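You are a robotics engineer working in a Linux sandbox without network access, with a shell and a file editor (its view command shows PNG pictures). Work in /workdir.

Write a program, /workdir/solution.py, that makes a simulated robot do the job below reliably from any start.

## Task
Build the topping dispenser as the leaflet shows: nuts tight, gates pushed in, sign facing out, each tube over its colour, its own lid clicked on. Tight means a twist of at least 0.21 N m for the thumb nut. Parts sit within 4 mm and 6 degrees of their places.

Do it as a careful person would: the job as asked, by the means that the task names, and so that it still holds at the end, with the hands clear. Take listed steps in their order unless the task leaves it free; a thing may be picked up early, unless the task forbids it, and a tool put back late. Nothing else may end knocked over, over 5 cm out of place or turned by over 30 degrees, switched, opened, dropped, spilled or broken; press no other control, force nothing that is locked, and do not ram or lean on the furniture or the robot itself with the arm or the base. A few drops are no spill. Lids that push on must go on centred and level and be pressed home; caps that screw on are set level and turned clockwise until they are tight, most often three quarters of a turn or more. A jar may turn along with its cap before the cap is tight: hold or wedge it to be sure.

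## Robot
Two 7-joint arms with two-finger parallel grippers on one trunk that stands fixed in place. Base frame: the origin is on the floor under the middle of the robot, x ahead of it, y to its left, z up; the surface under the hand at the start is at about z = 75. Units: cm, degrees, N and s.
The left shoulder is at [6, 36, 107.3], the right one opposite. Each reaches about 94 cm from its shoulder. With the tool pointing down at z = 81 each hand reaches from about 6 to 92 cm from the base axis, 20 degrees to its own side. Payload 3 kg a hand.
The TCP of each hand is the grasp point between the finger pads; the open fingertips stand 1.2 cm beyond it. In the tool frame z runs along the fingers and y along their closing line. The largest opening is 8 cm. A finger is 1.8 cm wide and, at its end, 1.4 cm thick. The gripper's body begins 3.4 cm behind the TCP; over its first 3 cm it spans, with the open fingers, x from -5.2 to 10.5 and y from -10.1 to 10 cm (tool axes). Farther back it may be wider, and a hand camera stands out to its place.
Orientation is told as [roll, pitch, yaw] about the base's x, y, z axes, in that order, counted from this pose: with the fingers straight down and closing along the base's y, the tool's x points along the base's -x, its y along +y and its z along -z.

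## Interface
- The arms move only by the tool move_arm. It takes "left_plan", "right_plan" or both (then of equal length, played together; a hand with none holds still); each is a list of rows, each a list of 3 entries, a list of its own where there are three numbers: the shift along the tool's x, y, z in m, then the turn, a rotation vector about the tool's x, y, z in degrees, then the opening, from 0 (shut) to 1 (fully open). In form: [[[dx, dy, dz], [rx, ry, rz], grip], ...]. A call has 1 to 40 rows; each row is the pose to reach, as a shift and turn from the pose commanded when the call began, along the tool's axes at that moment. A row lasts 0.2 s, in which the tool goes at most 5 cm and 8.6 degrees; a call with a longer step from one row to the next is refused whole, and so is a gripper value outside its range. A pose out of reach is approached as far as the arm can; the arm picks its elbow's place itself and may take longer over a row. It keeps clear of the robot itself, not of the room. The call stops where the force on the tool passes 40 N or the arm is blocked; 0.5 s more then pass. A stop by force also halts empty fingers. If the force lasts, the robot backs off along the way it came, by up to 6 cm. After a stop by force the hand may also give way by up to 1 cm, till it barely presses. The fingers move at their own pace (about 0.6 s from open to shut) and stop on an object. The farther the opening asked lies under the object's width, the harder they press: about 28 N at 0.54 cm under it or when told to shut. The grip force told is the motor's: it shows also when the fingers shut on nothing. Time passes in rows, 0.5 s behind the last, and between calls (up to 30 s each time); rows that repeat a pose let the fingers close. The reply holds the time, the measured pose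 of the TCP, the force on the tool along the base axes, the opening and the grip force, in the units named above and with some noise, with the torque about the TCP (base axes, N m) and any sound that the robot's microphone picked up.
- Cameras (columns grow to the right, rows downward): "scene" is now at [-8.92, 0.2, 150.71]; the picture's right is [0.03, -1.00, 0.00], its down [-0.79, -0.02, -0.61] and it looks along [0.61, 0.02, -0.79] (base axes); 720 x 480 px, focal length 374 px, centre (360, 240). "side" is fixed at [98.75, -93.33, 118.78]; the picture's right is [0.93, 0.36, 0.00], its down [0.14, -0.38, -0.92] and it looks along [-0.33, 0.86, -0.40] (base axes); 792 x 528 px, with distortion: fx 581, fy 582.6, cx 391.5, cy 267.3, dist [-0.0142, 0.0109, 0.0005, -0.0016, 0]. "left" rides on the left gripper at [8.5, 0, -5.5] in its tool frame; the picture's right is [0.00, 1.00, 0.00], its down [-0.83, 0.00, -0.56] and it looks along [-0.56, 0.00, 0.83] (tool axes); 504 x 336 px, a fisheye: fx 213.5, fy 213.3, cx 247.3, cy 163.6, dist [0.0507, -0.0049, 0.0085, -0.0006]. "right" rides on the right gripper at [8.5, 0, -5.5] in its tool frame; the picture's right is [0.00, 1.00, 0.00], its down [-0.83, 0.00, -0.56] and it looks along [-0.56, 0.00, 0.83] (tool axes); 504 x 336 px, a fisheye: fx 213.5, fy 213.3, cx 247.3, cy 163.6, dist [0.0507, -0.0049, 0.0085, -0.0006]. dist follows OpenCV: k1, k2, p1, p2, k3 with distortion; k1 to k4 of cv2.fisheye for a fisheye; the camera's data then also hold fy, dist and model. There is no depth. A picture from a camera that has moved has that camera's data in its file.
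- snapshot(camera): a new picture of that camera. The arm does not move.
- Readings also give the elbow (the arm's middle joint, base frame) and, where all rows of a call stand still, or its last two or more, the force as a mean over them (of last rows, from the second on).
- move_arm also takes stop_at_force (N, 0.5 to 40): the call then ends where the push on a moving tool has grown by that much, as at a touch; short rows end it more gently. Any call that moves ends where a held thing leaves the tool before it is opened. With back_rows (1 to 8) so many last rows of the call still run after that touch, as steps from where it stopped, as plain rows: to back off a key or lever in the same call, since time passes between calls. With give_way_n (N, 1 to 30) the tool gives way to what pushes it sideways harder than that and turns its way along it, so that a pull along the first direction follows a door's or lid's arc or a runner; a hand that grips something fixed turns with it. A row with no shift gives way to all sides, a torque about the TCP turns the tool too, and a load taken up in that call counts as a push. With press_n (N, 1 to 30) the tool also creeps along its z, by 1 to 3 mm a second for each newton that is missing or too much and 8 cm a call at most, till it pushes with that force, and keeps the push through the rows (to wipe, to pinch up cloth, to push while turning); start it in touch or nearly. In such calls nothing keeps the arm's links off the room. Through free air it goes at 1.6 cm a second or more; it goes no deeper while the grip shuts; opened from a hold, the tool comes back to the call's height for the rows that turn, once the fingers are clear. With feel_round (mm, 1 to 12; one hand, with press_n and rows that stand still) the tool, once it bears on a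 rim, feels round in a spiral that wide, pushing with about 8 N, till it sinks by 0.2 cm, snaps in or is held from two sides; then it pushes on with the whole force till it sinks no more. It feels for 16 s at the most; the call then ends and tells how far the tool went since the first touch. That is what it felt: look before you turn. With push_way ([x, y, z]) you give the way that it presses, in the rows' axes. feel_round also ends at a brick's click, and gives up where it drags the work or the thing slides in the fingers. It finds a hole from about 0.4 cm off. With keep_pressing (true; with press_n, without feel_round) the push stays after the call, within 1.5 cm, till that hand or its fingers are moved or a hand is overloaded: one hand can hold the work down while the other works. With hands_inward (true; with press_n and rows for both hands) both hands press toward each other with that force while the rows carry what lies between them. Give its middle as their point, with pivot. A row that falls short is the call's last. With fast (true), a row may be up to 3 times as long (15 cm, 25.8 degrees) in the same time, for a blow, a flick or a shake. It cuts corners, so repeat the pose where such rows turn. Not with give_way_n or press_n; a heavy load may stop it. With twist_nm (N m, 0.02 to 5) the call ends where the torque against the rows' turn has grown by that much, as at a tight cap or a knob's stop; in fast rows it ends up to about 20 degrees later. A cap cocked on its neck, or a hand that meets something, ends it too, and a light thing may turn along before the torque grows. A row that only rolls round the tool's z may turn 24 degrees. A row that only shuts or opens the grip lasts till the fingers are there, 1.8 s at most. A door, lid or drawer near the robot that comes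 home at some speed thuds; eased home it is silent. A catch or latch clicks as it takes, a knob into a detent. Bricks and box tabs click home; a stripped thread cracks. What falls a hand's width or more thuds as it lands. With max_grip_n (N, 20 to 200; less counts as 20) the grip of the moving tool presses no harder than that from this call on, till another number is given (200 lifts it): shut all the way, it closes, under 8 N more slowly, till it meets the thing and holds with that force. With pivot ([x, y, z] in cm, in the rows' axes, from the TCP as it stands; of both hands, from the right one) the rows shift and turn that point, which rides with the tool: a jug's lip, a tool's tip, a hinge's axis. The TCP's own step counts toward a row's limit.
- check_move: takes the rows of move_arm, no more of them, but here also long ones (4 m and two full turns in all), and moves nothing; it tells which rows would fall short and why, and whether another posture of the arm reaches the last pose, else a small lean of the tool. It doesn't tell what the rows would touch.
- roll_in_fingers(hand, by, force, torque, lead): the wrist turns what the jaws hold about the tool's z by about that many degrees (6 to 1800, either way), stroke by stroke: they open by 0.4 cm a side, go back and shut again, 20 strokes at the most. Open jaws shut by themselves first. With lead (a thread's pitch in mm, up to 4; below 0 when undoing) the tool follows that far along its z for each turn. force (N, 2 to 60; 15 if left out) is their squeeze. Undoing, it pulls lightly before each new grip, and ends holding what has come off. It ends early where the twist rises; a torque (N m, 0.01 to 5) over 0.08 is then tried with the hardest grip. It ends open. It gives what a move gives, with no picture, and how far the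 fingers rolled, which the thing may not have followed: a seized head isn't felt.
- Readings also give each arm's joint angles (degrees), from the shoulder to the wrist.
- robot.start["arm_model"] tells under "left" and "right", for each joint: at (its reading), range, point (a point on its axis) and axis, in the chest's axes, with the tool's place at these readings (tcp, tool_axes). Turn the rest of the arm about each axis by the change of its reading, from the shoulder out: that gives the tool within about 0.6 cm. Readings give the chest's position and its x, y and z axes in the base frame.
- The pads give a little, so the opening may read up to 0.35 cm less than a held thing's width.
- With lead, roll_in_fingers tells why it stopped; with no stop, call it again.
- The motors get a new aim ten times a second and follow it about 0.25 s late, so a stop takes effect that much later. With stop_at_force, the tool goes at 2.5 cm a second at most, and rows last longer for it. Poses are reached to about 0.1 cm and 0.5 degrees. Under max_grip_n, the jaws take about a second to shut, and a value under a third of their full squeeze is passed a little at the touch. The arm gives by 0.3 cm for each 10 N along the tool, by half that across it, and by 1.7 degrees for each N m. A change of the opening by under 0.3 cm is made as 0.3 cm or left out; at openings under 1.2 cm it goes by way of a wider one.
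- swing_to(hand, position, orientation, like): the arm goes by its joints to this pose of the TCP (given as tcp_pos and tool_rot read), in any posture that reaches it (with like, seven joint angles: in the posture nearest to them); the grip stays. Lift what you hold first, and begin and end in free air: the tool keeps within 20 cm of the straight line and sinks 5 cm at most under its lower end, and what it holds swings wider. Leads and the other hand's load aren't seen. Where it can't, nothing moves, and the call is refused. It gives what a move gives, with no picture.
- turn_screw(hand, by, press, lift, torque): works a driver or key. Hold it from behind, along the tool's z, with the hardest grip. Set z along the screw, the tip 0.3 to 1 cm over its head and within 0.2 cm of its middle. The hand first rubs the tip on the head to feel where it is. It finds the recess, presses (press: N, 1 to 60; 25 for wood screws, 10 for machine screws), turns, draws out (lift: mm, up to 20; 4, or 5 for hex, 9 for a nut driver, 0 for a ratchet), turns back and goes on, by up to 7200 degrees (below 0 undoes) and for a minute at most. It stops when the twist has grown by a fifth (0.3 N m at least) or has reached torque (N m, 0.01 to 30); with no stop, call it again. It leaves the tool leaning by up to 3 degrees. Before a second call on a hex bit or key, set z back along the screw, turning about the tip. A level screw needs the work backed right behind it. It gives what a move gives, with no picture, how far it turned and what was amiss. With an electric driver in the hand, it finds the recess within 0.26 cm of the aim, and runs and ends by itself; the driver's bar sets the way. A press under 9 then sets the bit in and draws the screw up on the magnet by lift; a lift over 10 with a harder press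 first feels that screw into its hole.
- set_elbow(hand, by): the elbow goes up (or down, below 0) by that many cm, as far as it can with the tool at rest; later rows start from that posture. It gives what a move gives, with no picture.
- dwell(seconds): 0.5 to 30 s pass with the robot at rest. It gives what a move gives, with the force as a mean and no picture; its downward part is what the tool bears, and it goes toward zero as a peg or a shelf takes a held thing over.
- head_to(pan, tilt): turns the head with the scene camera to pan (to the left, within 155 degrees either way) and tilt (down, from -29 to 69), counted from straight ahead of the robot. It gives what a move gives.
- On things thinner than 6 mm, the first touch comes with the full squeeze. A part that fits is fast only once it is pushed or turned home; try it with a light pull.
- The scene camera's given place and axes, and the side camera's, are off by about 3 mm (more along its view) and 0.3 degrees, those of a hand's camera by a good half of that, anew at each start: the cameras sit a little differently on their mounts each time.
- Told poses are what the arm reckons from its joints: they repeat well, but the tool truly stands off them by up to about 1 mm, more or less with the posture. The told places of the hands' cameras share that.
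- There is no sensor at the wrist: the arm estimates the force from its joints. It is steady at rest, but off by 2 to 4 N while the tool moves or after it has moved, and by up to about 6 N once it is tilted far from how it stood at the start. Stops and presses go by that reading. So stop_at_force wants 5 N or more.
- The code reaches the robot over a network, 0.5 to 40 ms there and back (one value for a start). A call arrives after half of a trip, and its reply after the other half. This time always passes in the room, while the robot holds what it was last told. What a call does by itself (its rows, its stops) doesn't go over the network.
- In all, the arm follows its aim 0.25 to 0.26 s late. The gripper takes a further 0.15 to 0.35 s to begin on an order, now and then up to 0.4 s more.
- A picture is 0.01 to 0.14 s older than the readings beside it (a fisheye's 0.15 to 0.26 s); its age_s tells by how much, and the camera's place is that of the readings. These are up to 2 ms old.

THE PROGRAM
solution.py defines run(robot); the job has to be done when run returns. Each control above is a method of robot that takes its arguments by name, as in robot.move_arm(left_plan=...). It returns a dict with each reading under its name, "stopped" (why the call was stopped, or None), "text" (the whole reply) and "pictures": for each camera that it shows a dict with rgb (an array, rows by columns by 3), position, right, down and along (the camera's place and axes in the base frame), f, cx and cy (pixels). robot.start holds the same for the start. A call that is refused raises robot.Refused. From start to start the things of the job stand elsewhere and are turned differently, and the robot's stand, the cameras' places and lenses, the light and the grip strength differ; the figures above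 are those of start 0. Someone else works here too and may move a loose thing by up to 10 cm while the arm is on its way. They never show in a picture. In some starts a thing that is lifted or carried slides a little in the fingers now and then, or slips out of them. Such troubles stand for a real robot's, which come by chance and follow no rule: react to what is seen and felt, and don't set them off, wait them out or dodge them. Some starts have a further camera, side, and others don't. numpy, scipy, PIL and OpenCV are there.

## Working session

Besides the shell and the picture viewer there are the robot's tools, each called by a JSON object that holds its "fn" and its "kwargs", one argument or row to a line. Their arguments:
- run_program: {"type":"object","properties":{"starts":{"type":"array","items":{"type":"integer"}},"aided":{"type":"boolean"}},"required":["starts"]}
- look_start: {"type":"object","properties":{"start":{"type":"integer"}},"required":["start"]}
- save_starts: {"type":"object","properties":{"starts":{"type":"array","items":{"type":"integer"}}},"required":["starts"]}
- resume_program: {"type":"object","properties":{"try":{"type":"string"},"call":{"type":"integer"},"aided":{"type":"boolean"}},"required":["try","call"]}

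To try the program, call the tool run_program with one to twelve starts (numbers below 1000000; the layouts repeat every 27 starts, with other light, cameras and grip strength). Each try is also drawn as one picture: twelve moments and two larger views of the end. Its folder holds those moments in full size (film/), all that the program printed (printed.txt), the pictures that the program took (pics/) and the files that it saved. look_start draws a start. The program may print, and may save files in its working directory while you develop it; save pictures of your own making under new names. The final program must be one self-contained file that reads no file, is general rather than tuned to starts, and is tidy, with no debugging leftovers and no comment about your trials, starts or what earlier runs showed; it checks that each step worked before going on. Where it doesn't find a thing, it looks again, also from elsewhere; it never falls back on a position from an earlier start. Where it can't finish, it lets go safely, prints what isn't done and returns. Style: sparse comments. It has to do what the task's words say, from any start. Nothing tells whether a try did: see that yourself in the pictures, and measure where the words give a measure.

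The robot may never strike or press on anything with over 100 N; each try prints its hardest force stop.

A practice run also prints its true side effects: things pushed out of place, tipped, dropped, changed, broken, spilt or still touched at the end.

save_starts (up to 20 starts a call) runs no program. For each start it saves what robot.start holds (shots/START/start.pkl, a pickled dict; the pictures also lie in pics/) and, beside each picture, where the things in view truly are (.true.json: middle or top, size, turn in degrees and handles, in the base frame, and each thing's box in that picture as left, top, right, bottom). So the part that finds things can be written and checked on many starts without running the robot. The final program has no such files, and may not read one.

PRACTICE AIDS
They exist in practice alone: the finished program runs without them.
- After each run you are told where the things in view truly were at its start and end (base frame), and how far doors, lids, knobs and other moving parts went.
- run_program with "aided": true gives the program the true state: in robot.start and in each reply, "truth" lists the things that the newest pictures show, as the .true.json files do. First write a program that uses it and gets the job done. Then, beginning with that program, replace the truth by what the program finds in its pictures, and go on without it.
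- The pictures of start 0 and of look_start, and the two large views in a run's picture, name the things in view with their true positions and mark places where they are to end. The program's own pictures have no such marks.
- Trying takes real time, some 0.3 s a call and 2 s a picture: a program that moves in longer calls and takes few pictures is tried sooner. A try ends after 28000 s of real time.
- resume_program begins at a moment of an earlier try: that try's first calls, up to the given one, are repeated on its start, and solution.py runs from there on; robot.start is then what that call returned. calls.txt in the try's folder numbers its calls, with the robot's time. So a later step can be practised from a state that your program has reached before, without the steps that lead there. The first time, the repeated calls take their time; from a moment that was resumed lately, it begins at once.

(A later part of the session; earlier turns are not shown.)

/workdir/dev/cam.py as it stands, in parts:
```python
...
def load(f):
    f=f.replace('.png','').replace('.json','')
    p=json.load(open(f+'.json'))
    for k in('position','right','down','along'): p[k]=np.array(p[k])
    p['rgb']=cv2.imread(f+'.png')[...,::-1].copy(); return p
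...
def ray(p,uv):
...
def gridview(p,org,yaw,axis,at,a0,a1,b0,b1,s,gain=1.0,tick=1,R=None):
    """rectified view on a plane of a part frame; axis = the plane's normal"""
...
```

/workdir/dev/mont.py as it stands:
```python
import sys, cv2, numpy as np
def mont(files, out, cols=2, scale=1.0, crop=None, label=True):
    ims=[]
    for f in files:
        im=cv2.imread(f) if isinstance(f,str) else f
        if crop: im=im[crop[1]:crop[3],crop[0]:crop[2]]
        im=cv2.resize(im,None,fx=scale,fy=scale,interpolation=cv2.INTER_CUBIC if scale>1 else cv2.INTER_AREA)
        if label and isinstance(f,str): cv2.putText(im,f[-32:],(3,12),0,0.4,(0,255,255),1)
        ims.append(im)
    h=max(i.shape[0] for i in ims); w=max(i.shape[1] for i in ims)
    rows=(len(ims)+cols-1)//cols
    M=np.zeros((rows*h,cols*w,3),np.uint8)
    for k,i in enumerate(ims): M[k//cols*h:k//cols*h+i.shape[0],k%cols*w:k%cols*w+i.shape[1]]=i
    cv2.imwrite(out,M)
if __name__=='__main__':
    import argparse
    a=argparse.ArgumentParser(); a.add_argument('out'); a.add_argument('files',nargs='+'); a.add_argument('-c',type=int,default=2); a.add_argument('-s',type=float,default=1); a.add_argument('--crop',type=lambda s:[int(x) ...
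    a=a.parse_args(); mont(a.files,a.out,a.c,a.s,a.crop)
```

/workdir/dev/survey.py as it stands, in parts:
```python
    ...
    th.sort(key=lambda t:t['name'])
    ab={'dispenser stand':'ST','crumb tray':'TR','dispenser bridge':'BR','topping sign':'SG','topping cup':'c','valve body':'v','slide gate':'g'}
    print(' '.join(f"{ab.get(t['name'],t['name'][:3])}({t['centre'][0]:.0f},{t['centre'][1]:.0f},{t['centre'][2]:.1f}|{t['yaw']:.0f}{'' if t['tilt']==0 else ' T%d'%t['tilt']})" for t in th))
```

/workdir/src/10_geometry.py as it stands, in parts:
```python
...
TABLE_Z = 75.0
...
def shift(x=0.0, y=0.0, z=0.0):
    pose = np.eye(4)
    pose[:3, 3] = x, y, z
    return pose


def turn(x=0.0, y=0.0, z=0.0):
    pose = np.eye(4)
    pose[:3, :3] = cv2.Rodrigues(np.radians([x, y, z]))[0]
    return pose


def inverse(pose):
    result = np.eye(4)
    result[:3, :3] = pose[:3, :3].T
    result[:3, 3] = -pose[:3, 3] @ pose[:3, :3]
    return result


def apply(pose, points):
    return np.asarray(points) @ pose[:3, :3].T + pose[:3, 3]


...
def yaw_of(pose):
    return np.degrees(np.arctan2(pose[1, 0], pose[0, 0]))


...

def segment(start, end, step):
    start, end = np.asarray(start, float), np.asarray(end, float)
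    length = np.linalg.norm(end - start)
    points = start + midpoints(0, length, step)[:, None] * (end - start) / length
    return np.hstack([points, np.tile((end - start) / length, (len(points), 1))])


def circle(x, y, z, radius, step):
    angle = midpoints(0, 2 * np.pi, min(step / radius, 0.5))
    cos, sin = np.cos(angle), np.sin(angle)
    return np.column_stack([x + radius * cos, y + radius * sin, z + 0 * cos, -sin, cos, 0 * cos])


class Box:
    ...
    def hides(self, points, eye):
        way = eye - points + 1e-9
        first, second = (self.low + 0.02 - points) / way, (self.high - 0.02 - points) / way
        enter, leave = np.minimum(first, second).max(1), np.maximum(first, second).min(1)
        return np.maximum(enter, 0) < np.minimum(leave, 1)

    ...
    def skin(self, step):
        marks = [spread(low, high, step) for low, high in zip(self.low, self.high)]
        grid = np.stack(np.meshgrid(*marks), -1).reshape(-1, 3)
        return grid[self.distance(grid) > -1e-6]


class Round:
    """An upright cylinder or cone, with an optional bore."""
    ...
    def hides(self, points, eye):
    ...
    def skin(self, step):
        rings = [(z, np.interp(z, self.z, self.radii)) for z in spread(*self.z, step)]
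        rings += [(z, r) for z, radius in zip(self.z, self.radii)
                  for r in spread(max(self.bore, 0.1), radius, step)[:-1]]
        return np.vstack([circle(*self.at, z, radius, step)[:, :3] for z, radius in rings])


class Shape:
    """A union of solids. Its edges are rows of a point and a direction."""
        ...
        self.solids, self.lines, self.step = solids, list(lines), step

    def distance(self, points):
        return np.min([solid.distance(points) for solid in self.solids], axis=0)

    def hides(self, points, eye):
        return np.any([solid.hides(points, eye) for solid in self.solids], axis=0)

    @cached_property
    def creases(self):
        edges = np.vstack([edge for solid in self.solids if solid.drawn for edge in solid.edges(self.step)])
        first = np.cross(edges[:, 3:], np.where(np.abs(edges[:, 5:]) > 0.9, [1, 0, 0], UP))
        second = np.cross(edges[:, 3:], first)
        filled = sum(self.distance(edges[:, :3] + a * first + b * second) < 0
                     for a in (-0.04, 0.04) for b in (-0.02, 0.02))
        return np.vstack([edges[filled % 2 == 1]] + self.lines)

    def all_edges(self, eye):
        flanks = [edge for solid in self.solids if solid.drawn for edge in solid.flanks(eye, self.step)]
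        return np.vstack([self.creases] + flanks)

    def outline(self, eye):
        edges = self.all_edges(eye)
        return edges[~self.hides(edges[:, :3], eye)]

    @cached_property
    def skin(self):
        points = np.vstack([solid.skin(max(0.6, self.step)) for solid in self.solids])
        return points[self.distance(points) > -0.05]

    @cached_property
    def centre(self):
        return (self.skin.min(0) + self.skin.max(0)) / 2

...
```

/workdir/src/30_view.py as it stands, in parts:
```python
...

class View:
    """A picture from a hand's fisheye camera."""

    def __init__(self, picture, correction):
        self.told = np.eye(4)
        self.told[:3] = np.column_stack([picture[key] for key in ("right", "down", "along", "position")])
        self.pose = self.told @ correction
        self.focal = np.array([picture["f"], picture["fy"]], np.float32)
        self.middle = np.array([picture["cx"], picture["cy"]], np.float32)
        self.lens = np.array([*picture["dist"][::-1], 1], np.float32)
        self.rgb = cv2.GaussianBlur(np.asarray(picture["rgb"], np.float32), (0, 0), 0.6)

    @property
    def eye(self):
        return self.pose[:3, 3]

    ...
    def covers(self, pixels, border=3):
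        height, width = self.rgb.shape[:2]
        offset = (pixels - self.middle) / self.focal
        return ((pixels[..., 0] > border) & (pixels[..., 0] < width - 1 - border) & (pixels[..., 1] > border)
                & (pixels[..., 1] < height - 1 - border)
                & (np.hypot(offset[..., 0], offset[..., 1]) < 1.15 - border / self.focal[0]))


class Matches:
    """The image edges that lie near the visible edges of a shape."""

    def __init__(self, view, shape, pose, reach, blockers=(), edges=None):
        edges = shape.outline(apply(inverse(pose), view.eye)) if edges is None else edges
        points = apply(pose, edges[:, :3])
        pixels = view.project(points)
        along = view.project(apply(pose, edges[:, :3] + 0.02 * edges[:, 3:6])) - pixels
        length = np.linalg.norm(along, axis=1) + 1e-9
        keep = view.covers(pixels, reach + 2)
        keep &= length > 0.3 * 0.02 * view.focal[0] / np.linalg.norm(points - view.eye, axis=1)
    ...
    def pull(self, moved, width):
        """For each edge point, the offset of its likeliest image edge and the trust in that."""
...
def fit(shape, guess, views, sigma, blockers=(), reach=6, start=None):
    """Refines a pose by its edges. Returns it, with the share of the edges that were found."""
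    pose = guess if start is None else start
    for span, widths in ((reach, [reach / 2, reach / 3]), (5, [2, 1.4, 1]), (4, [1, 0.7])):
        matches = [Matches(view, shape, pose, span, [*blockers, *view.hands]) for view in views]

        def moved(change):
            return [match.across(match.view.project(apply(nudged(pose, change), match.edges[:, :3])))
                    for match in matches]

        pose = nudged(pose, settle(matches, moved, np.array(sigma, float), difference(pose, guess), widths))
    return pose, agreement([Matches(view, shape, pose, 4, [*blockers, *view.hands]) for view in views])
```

View /workdir/view/a.png

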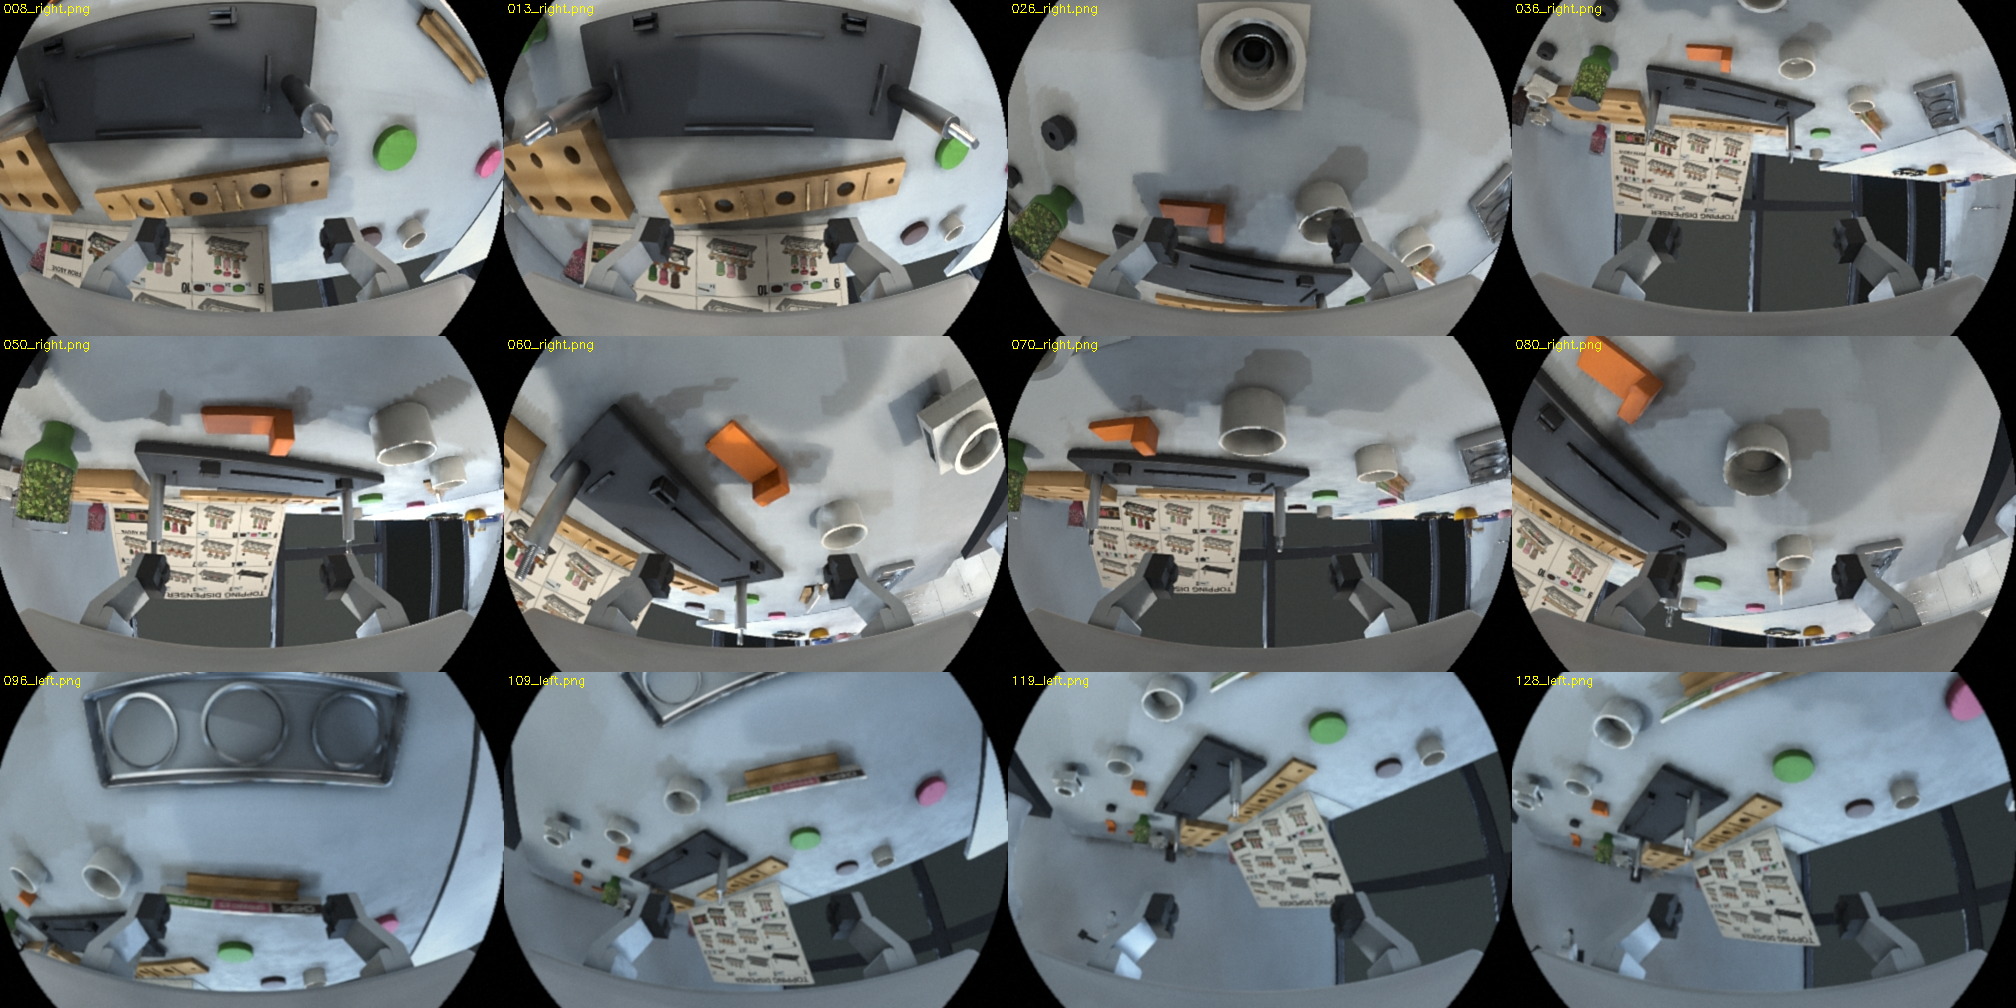

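```bash
cd /workdir && cat > src/20_parts.py <<'EOF'


# ---------------------------------------------------------------- the kit

SIDES = (-1, 1)
PITCH = 7.6
ROW_Y = 0.8
POST_X = 14.0
CLIP_Y = -4.85
BASE_TOP = 1.5
POST_TOP = 9.5
BRIDGE_TOP = POST_TOP + 1.2
FLAVOURS = ("brown", "pink", "green")
ANY_WAY = tuple(range(0, 360, 15))


@dataclass(frozen=True)
class Grip:
    """Where the TCP goes on a part, how wide the part is there, and the hand's turns about the part's z."""
    centre: tuple
    width: float
    yaws: tuple = (0, 180)
    cost: float = 0.0


@dataclass(eq=False)
class Kind:
    name: str
    shape: Shape
    period: int = 360
    grips: tuple = ()
    tipped: tuple = ()

    def resting(self, rotation):
        return shift(z=-apply(rotation, self.shape.skin)[:, 2].min()) @ rotation


@dataclass(eq=False)
class Thing:
    kind: Kind
    pose: np.ndarray
    fitted: bool = False

    @property
    def centre(self):
        return apply(self.pose, self.kind.shape.centre)

    def distance(self, points):
        return self.kind.shape.distance(apply(inverse(self.pose), points))


def span(half, middle=0.0):
    return middle - half, middle + half


def stand_shape():
    rib, clip = (BASE_TOP, BASE_TOP + 0.4), (BASE_TOP, 2.8)
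    solids = [Box(span(15.75), span(6.04), (0, BASE_TOP), "black")]
    for side in SIDES:
        solids += [Round((BASE_TOP, POST_TOP), 0.9, at=(side * POST_X, ROW_Y)),
                   Round((POST_TOP, 11.8), 0.38, at=(side * POST_X, ROW_Y)),
                   Box(span(6.05), span(0.16, ROW_Y + side * 4.08), rib),
                   Box(span(0.16, side * 11.9), span(2.5, ROW_Y), rib),
                   Box(span(0.15, side * 9.3), span(0.62, CLIP_Y), clip)]
        solids += [Box(span(0.85, side * 8.3), span(0.19, CLIP_Y + cheek * 0.43), clip) for cheek in SIDES]
    return Shape(solids)


def tray_shape():
    solids = [Box(span(11.5), span(3.72), (0, 0.2), "grey")]
    for side in SIDES:
        solids += [Box(span(11.5), span(0.12, side * 3.6), (0.2, 1.65)),
                   Box(span(0.12, side * 11.38), span(3.72), (0.2, 1.65))]
    return Shape(solids + [Round((0.2, 0.5), 2.86, bore=2.62, at=(k * PITCH, 0)) for k in (-1, 0, 1)])


def bridge_shape():
    ribs = [Box(span(0.125, k * PITCH + side * 2.645), span(2.2), (1.2, 1.6)) for k in (-1, 0, 1) for side in SIDES]
    holes = [circle(k * PITCH, 0, 1.2, 1.15, 0.3) for k in (-1, 0, 1)]
    holes += [circle(side * POST_X, 0, 1.2, 0.47, 0.3) for side in SIDES]
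    return Shape([Box(span(15.7), span(2.8), (0, 1.2), "wood")] + ribs, holes)


def valve_shape():
    return Shape([Round((0, 2.2), 1.06), Box(span(2.4), span(2.5), (2.2, 2.66), "grey"),
                  *[Box((side * 1.59, side * 2.4), span(2.5), (2.66, 3.52)) for side in SIDES],
                  Box(span(2.4), span(2.5), (3.52, 4.04), "grey"), Round((4.04, 5.5), 2.06, bore=1.56)], step=0.2)


def tube_shape(colour):
    return Shape([Round((0, 1.9), 1.5, colour), Round((1.9, 3.2), (1.5, 2.5), colour),
                  Round((3.2, 7.5), 2.5, colour), Round((7.5, 9.2), 2.5)], step=0.2)


def sign_shape():
    labels = [Box(span(2.8, 6 * k), (-0.23, -0.2), (1.4, 2.5), colour, drawn=False)
              for k, colour in enumerate(FLAVOURS, -1)]
    return Shape([Box(span(9), span(0.2), (0, 2.6))] + labels, step=0.2)


def rack_shape():
    holes = [circle(8.2 * k, y, 2.75, radius, 0.3) for k in (-1, 0, 1) for y, radius in ((3.68, 1.62), (-4.31, 1.23))]
    return Shape([Box(span(11.5), span(7.35), (0, 2.75), "wood")], holes)


ON_SIDE, UPSIDE_DOWN = turn(x=90), turn(x=180)
STAND = Kind("stand", stand_shape())
TRAY = Kind("crumb tray", tray_shape(), 180)
BRIDGE = Kind("bridge", bridge_shape(), 180)
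CUP = Kind("cup", Shape([Round((0, 0.33), 2.45), Round((0.33, 3.2), 2.45, "grey", bore=2.16)], step=0.2), 0,
           tipped=(ON_SIDE, UPSIDE_DOWN))
NUT = Kind("thumb nut", Shape([Round((0, 1.4), 1.47, "black", bore=0.39)], step=0.2), 0, tipped=(ON_SIDE,))
VALVE = Kind("valve body", valve_shape(), 180,
             tipped=tuple(turn(*axis) for tilt in (57, 90, 103) for axis in ((tilt, 0), (0, tilt))) + (UPSIDE_DOWN,))
GATE = Kind("slide gate", Shape([Box(span(1.4), (-1.85, 3.2), (0, 0.73), "orange"),
                                 Box(span(1.34), (-3.2, -1.85), (0, 2.6), "orange")], step=0.2),
            tipped=(turn(y=90), turn(y=-90), turn(x=90), turn(x=-160)))
TUBES = [Kind(f"{colour} tube", tube_shape(colour), 0, tipped=(ON_SIDE,)) for colour in FLAVOURS]
LIDS = [Kind(f"{colour} lid", Shape([Round((0, 1.4), 2.75, colour)], step=0.2), 0, tipped=(ON_SIDE,))
        for colour in FLAVOURS]
SIGN = Kind("sign", sign_shape(), tipped=(turn(x=90), turn(x=-90)))
HOLDER = Kind("sign holder", Shape([Box(span(6), span(2.24), (0, 0.6), "wood")]
                                   + [Box(span(6), (side * 0.4, side * 0.95), (0.6, 1.6), "wood") for side in SIDES]), 180)
RACK = Kind("rack", rack_shape())
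EASEL = Kind("leaflet", Shape([Box(span(21), (0, 0.3), (0, 31.8), "grey")], step=0.6))
EOF
cat > src/40_find.py <<'EOF'


# ---------------------------------------------------------------- finding things

class Sweep:
    """The edges and colours of several views, laid over each other level by level on a grid."""
    CELL = 0.35
    BINS = 12

    def __init__(self, views, low, high):
        self.views, self.low = views, np.array(low, float)
        self.size = np.ceil((high - self.low) / self.CELL).astype(int)
        self.planes = {}

    def blend(self, level, layer):
        total = 0
        for view in self.views:
            height = max(view.eye[2] - TABLE_Z - level * self.CELL, 2)
            zoom = PLAN_FOCAL / height
            corner = (self.low - view.eye[:2]) * zoom + PLAN_HALF
            mapping = np.array([[zoom * self.CELL, 0, corner[1]], [0, zoom * self.CELL, corner[0]]])
            total = total + cv2.warpAffine(view.plan(layer), mapping, self.size[::-1].tolist(),
                                           flags=cv2.INTER_LINEAR | cv2.WARP_INVERSE_MAP)
        return total

    def plane(self, level, layer):
        """A colour's share, or for a number the evidence of edges that run that way."""
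        if (level, layer) not in self.planes:
            if layer in ("weight", "edges"):
                result = self.blend(level, layer)
            else:
                if isinstance(layer, str):
                    result = self.blend(level, layer)
                else:
                    angle, edges = 2 * np.pi * layer / self.BINS, self.plane(level, "edges")
                    result = edges[..., 0] * float(np.cos(angle)) + edges[..., 1] * float(np.sin(angle))
                result = (100 * result / (self.plane(level, "weight") + 0.03)).astype(np.int16)
            self.planes[level, layer] = result
        return self.planes[level, layer]

    def total(self, cells, layers, low, high):
        result = np.zeros(high - low, np.int16)
        for (x, y, level), layer in zip(cells.tolist(), layers):
            x0, y0 = low[0] + x, low[1] + y
            part = self.plane(level, layer)[max(x0, 0):max(high[0] + x, 0), max(y0, 0):max(high[1] + y, 0)]
            x0, y0 = max(-x0, 0), max(-y0, 0)
            result[x0:x0 + part.shape[0], y0:y0 + part.shape[1]] += part
        return result / np.float32(100 * len(cells))

    def proposals(self, kind, rest, centre=None, reach=None, count=8):
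        """The likeliest poses of a kind that lies as rest says, but anywhere and turned any way."""
        shape = kind.shape
        rest = shift(*-apply(rest, shape.centre)[:2]) @ rest
        above = apply(inverse(rest), [0, 0, 60])
        edges, (spots, colours) = thinned(shape.outline(above), 150), shape.painted(None, 60)
        low, high = np.zeros(2, int), self.size
        if centre is not None:
            low, high = [np.clip((centre[:2] + side * reach - self.low) / self.CELL, 0, self.size).astype(int)
                         for side in SIDES]
        period = kind.period if abs(rest[2, 2]) > 0.99 else 360
        best, best_yaw = np.full(high - low, -1, np.float32), np.zeros(high - low, np.float32)
        for yaw in np.arange(0, max(period, 1), np.degrees(0.6 / shape.radius)):
            pose = turn(z=yaw) @ rest
            ways = edges[:, 3:] @ pose[:3, :3].T
            bins = np.round(np.arctan2(ways[:, 1], ways[:, 0]) / np.pi * self.BINS).astype(int) % self.BINS
            score = self.total(np.round(apply(pose, edges[:, :3]) / self.CELL).astype(int), bins.tolist(), low, high)
            score *= 0.1 + self.total(np.round(apply(pose, spots) / self.CELL).astype(int), colours, low, high)
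            best_yaw[score > best] = yaw
            np.maximum(best, score, out=best)
        peaks = np.argwhere(best == cv2.dilate(best, np.ones((7, 7), np.uint8)))
        peaks = peaks[np.argsort(-best[tuple(peaks.T)])[:count]]
        return [(best[x, y], shift(*self.low + (low + (x, y)) * self.CELL, TABLE_Z) @ turn(z=best_yaw[x, y]) @ rest)
                for x, y in peaks]
EOF
python - <<'EOF'
import re
s=open('/workdir/src/10_geometry.py').read()
s=s.replace('''def segment(start''','''def thinned(rows, count):
    return rows[np.linspace(0, len(rows) - 1, min(count, len(rows))).astype(int)]


def segment(start''')
s=s.replace('''    @cached_property
    def centre(self):''','''    @cached_property
    def paint(self):
        coats = [(solid.skin(0.5), solid.colour) for solid in self.solids if solid.colour]
        points = np.vstack([points for points, _ in coats])
        colours = np.concatenate([[colour] * len(points) for points, colour in coats])
        outside = self.distance(points) > -0.01
        return points[outside], colours[outside]

    def painted(self, eye, count):
        """Some points of the surface (with an eye, those that it sees) and their colours."""
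        points, colours = self.paint
        chosen = np.random.default_rng(0).permutation(len(points))[:count]
        if eye is not None:
            chosen = chosen[~self.hides(points[chosen], eye)]
        return points[chosen], colours[chosen].tolist()

    @cached_property
    def centre(self):''')
s=s.replace("np.radians([x, y, z])","np.radians([x, y, z], dtype=float)")
open('/workdir/src/10_geometry.py','w').write(s)
s=open('/workdir/src/30_view.py').read()
s=s.replace('''class View:
    """A picture from a hand's fisheye camera."""

    def __init__(self, picture, correction):
''','''PLAN_FOCAL, PLAN_HALF = 170, 290
MOUNT = shift(8.5, 0, -5.5) @ turn(y=-34.2) @ turn(z=90)


def ramp(value, zero, one):
    return np.clip((value - zero) / (one - zero), 0, 1)


def likeness(colour, tone):
    """How well tones (logarithms of RGB over the table's grey) match a named colour."""
    red, green, blue = tone[..., 0], tone[..., 1], tone[..., 2]
    redness, yellowness, light = red - green, (red + green) / 2 - blue, (red + green + blue) / 3
    hue, chroma = np.degrees(np.arctan2(yellowness, redness)), np.hypot(redness, yellowness)
    if colour == "grey":
        return ramp(chroma, 0.34, 0.22) * ramp(light, -1.1, -0.6)
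    if colour == "black":
        return ramp(chroma, 0.3, 0.18) * ramp(light, -0.15, -0.55)
    low, high, least = {"pink": (-25, 20, 0.25), "brown": (25, 65, 0.12), "orange": (40, 75, 0.65),
                        "wood": (55, 88, 0.28), "green": (98, 170, 0.25)}[colour]
    match = ramp(hue, low - 10, low) * ramp(hue, high + 10, high) * ramp(chroma, 0.55 * least, least)
    if colour == "orange":
        return match * ramp(redness, 0.25, 0.36)
    return match * ramp(light, -0.1, -0.45) if colour == "brown" else match


@lru_cache(maxsize=None)
def hand_outline(gap):
    solids = [Box(span(2.6), span(10.3), (-10, -3.2))]
    for side in SIDES:
        solids += [Box(span(1.1), (side * (gap / 2 - 0.1), side * (gap / 2 + 1.6)), (-1, 1.35)),
                   Box(span(1.3), (side * gap / 2, side * (gap / 2 + 2.6)), (-3.4, -0.3))]
    return Shape(solids)


class View:
    """A picture from a hand's fisheye camera."""

    def __init__(self, picture, correction, gap=8.0, grey=None):
''')
s=s.replace('''(0, 0), 0.6)
''','''(0, 0), 0.6)
        self.hands = [(hand_outline(round(gap, 1)), self.told @ inverse(MOUNT))]
        self.grey = np.median(self.rgb[:200, 80:-80], axis=(0, 1)) if grey is None else grey
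        self.plans = {}
''')
s=s.replace('''

class Matches:''','''
    def tones(self, pixels):
        rgb = cv2.remap(self.rgb, pixels.astype(np.float32), None, cv2.INTER_LINEAR)
        return np.log((rgb + 12) / (self.grey + 12))

    def plan(self, layer):
        """One layer of the picture as if the camera had looked straight down, weighted by steepness."""
        if not self.plans:
            marks = (np.arange(2 * PLAN_HALF, dtype=np.float32) - PLAN_HALF) / PLAN_FOCAL
            rays = np.stack(np.broadcast_arrays(marks[:, None], marks, np.float32(-1)), -1)
            pixels = self.pixels(rays @ self.pose[:3, :3].astype(np.float32))
            (outline, tool), few = self.hands[0], rays[2::4, 2::4]
            hidden = outline.hides(apply(inverse(tool), self.eye + 30 * few.reshape(-1, 3)), apply(inverse(tool), self.eye))
            hidden = cv2.dilate(hidden.reshape(few.shape[:2]).astype(np.uint8), None).repeat(4, 0).repeat(4, 1)
            self.plans["weight"] = (self.covers(pixels) & (hidden == 0)) / (rays ** 2).sum(-1) ** 2
            self.plans["tones"] = self.tones(pixels)
        if layer not in self.plans:
            tones, weight = self.plans["tones"], self.plans["weight"]
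            if layer == "edges":
                along_x, along_y = [cv2.Scharr(tones, -1, k, 1 - k) / 32 for k in (0, 1)]
                doubled = np.dstack([(along_y ** 2 - along_x ** 2).mean(2), (-2 * along_x * along_y).mean(2)])
                self.plans[layer] = doubled * (weight / (np.linalg.norm(doubled, axis=2) + 0.02 ** 2))[..., None]
            else:
                self.plans[layer] = likeness(layer, tones) * weight
        return self.plans[layer]


class Matches:''')
s=s.replace("for span, widths in ((reach","for search, widths in ((reach").replace("pose, span, [*blockers","pose, search, [*blockers")
open('/workdir/src/30_view.py','w').write(s)
EOF
cat > dev/lib.py <<'EOF'
import sys,glob,json,time; sys.path.insert(0,'/workdir/dev')
from cam import load
from mont import mont
for _f in sorted(glob.glob('/workdir/src/[0-9]*.py')): exec(compile(open(_f).read(),_f,'exec'))
np.set_printoptions(suppress=True,linewidth=170,precision=2)
NAMES={'dispenser stand':STAND,'crumb tray':TRAY,'dispenser bridge':BRIDGE,'topping sign':SIGN,'topping cup':CUP,'valve body':VALVE,'slide gate':GATE,'chocolate chip tube':TUBES[0],'sprinkle tube':TUBES[1],'pistachio tube':TUBES[2]}
def truth(s):
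    th=[]
    for f in sorted(glob.glob(f'/workdir/shots/{s}/pics/*.true.json')):
        for t in json.load(open(f))['things']:
            if not any(u['name']==t['name'] and u.get('centre')==t.get('centre') for u in th): th.append(t)
    return th
def sviews(s): return [View(load(f),np.eye(4)) for f in sorted(glob.glob(f'/workdir/runs/008_start{s}/pics/*t.png')) if '000_' not in f]
SS=(0,1,2,4,5,9,12,14,18,21,23,26)
def overlay(v,things,s=2,box=None,gamma=.8):
    im=cv2.resize(np.clip(255*(v.rgb[...,::-1]/255)**gamma,0,255).astype('u1'),None,fx=s,fy=s,interpolation=cv2.INTER_CUBIC)
    for t in things:
        m=Matches(v,t.kind.shape,t.pose,4,v.hands+[(u.kind.shape,u.pose) for u in things if u is not t])
        tr=m.pull(np.zeros(len(m.pixels)),1)[1]/m.weight
        for p,w in zip(m.pixels,tr): cv2.circle(im,tuple(np.round((p+.5)*s-.5).astype(int).tolist()),1 if s>1 else 0,(0,255,0) if w>.4 else (0,0,255),-1)
    return im if box is None else im[box[1]*s:box[3]*s,box[0]*s:box[2]*s]
EOF
cat > dev/d1.py <<'EOF'
exec(open('dev/lib.py').read())
for s in map(int,sys.argv[1:]):
    vs=sviews(s); sw=Sweep(vs,(15,-90),(115,90)); T=truth(s); print('---',s)
    for k,rest in [(EASEL,turn(x=-35))]+[(k,np.eye(4)) for k in [STAND,RACK,BRIDGE,HOLDER,TRAY,*TUBES,*LIDS,GATE,VALVE,CUP,NUT]]:
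        t0=time.time(); P=sw.proposals(k,rest,count=6 if k in(GATE,VALVE,CUP,NUT) else 3); o=[]
        for sc,p in P:
            c=apply(p,k.shape.centre); hit=[t for t in T if NAMES[t['name']] is k and np.hypot(*(c[:2]-t['centre'][:2]))<1.2]
            o.append(f"{sc:.2f}({c[0]:.0f},{c[1]:.0f}|{yaw_of(p):.0f}){'*%d'%hit[0]['yaw'] if hit else ''}")
        print(k.name[:10],'%.1fs'%(time.time()-t0),*o)
EOF
python dev/d1.py 0 23
```

```text
--- 0
leaflet 3.9s 0.47(38,-7|90) 0.45(38,4|90) 0.43(38,15|90)
stand 1.8s 0.34(71,-0|-179)*-179 0.20(74,-0|-179) 0.13(65,-2|12)
rack 1.1s 0.69(54,29|90) 0.27(54,37|90) 0.24(54,27|-89)
bridge 0.7s 0.44(50,-1|90)*90 0.27(50,-9|90) 0.25(50,-7|90)
sign holde 0.3s 0.39(48,35|85) 0.38(59,-32|112) 0.38(48,33|85)
crumb tray 0.5s 0.57(82,-37|82)*-98 0.34(82,-44|82) 0.33(83,-30|82)
brown tube 0.2s 0.51(32,-38|0) 0.13(51,38|0) 0.10(66,16|0)
pink tube 0.2s 0.24(66,16|0)*-163 0.21(64,-16|0) 0.06(32,-38|0)
green tube 0.1s 0.17(41,36|0)*-9 0.10(41,-28|0) 0.09(44,-28|0)
brown lid 0.0s 0.70(32,-38|0) 0.20(49,38|0) 0.18(49,20|0)
pink lid 0.0s 0.82(65,-17|0) 0.08(42,-25|0) 0.08(32,-38|0)
green lid 0.0s 0.82(42,-25|0) 0.08(32,-38|0) 0.08(65,-18|0)
slide gate 0.4s 0.28(71,31|92)*95 0.26(78,13|-102)*-102 0.26(81,34|-56)*-59 0.13(75,31|-102) 0.10(76,32|111) 0.06(73,14|92)
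valve body 0.2s 0.47(77,47|130)*-47 0.45(86,25|65)*61 0.36(53,-48|177) 0.33(24,-14|0) 0.32(28,-28|177) 0.28(24,-5|0)
cup 0.0s 0.60(54,-49|0)*108 0.59(27,-28|0)*-10 0.57(83,-15|0)*-126 0.38(78,48|0) 0.37(65,50|0) 0.34(23,-15|0)
thumb nut 0.0s 0.55(65,50|0) 0.34(78,21|0) 0.29(79,5|0) 0.23(54,-50|0) 0.22(84,27|0) 0.21(62,5|0)
--- 23
leaflet 4.2s 0.38(37,-19|90) 0.37(37,-22|90) 0.35(37,-16|90)
stand 1.5s 0.37(62,-24|-91)*-89 0.24(62,-27|-91) 0.12(108,22|88)
rack 1.0s 0.45(72,-54|-89) 0.16(72,-62|-89) 0.15(71,-52|-89)
bridge 0.6s 0.34(75,-22|97)*-84 0.19(76,-29|97) 0.18(76,-27|97)
sign holde 0.2s 0.33(68,7|85) 0.26(73,-60|96) 0.24(73,-56|91)
crumb tray 0.4s 0.51(48,14|99)*99 0.31(49,7|99) 0.28(46,22|102)
brown tube 0.1s 0.18(80,-67|0)*41 0.13(76,81|0) 0.12(77,85|0)
pink tube 0.1s 0.33(86,-54|0)*38 0.09(80,13|0) 0.05(80,-67|0)
green tube 0.1s 0.23(51,-71|0)*165 0.08(79,30|0) 0.07(52,-64|0)
brown lid 0.0s 0.77(76,2|0) 0.27(40,-39|0) 0.22(57,-71|0)
pink lid 0.0s 0.60(86,13|0) 0.17(87,-55|0) 0.16(86,-54|0)
green lid 0.0s 0.78(84,28|0) 0.19(51,-71|0) 0.14(51,-74|0)
slide gate 0.4s 0.46(41,-39|92)*91 0.25(56,-61|120)*125 0.24(58,-72|-176)*-173 0.23(58,-70|-176) 0.13(81,87|92) 0.12(84,88|-46)
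valve body 0.2s 0.51(68,-54|177)*-90 0.43(59,-46|56)*-38 0.35(69,-69|130)*-51 0.23(71,28|56) 0.23(86,82|139) 0.21(85,2|28)
cup 0.0s 0.56(72,28|0)*-2 0.45(86,2|0)*-171 0.42(48,-14|0)*-81 0.35(46,22|0) 0.35(59,-47|0) 0.32(51,-25|0)
thumb nut 0.0s 0.60(48,-35|0) 0.48(51,-25|0) 0.30(58,-33|0) 0.28(64,-38|0) 0.27(110,-15|0) 0.25(57,-16|0)
```

```bash
cd /workdir && cat > /tmp/t.py <<'EOF'
exec(open('dev/lib.py').read())
from cam import ray
def tri(*obs):
    A=0;b=0
    for f,uv in obs:
        p=load('runs/008_start0/pics/'+f); d=ray(p,uv); M=np.eye(3)-np.outer(d,d); A=A+M; b=b+M@p['position']
    return np.linalg.solve(A,b)
print(tri(('018_right',(172,30)),('021_right',(483,60))),tri(('018_right',(221,160)),('021_right',(351,161))))
print(tri(('020_left',(418,40)),('017_left',(80,41))),tri(('020_left',(320,158)),('017_left',(183,157))))
EOF
python /tmp/t.py; python dev/mont.py view/a.png runs/008_start23/pics/{000_scene,004_right,008_right}.png runs/008_start4/pics/{000_scene,004_right,008_right}.png  runs/008_start2/pics/{000_scene,018_right,020_left}.png -c 3 -s 0.8
```

```text
[ 29.03 -16.76 101.91] [ 44.22 -16.91  75.92]
[ 28.69  25.06 101.18] [43.54 25.74 76.56]
```

View /workdir/view/a.png

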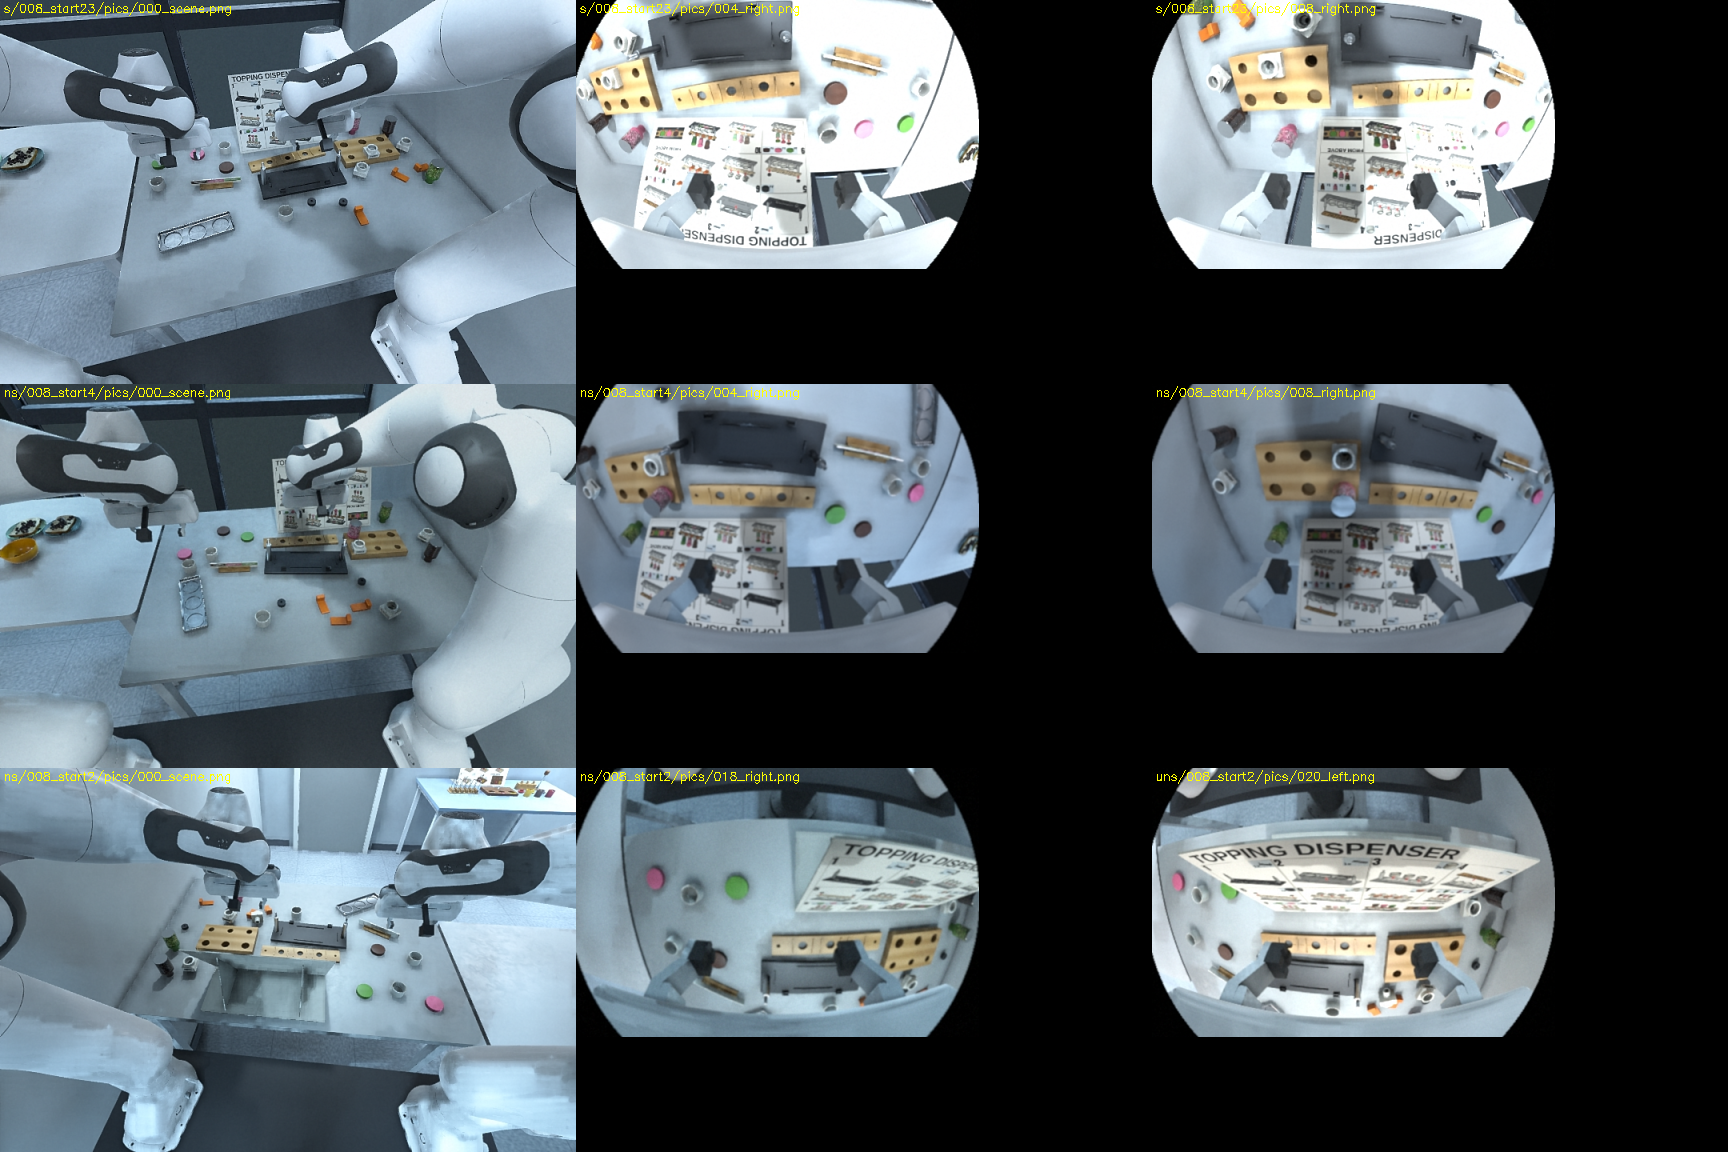

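```bash
cd /workdir && cat > /tmp/t.py <<'EOF'
exec(open('dev/lib.py').read())
from cam import gridview
R=(turn(z=90.3)@turn(x=-30))[:3,:3]
ims=[gridview(load('runs/008_start0/pics/'+f),(44.5,4.3,75),0,'y',0,-24,24,-3,34,17,1.2,2,R) for f in('018_right','020_left')]
mont(ims,'view/a.png',2)
EOF
python /tmp/t.py
```

```text
(no output)
```

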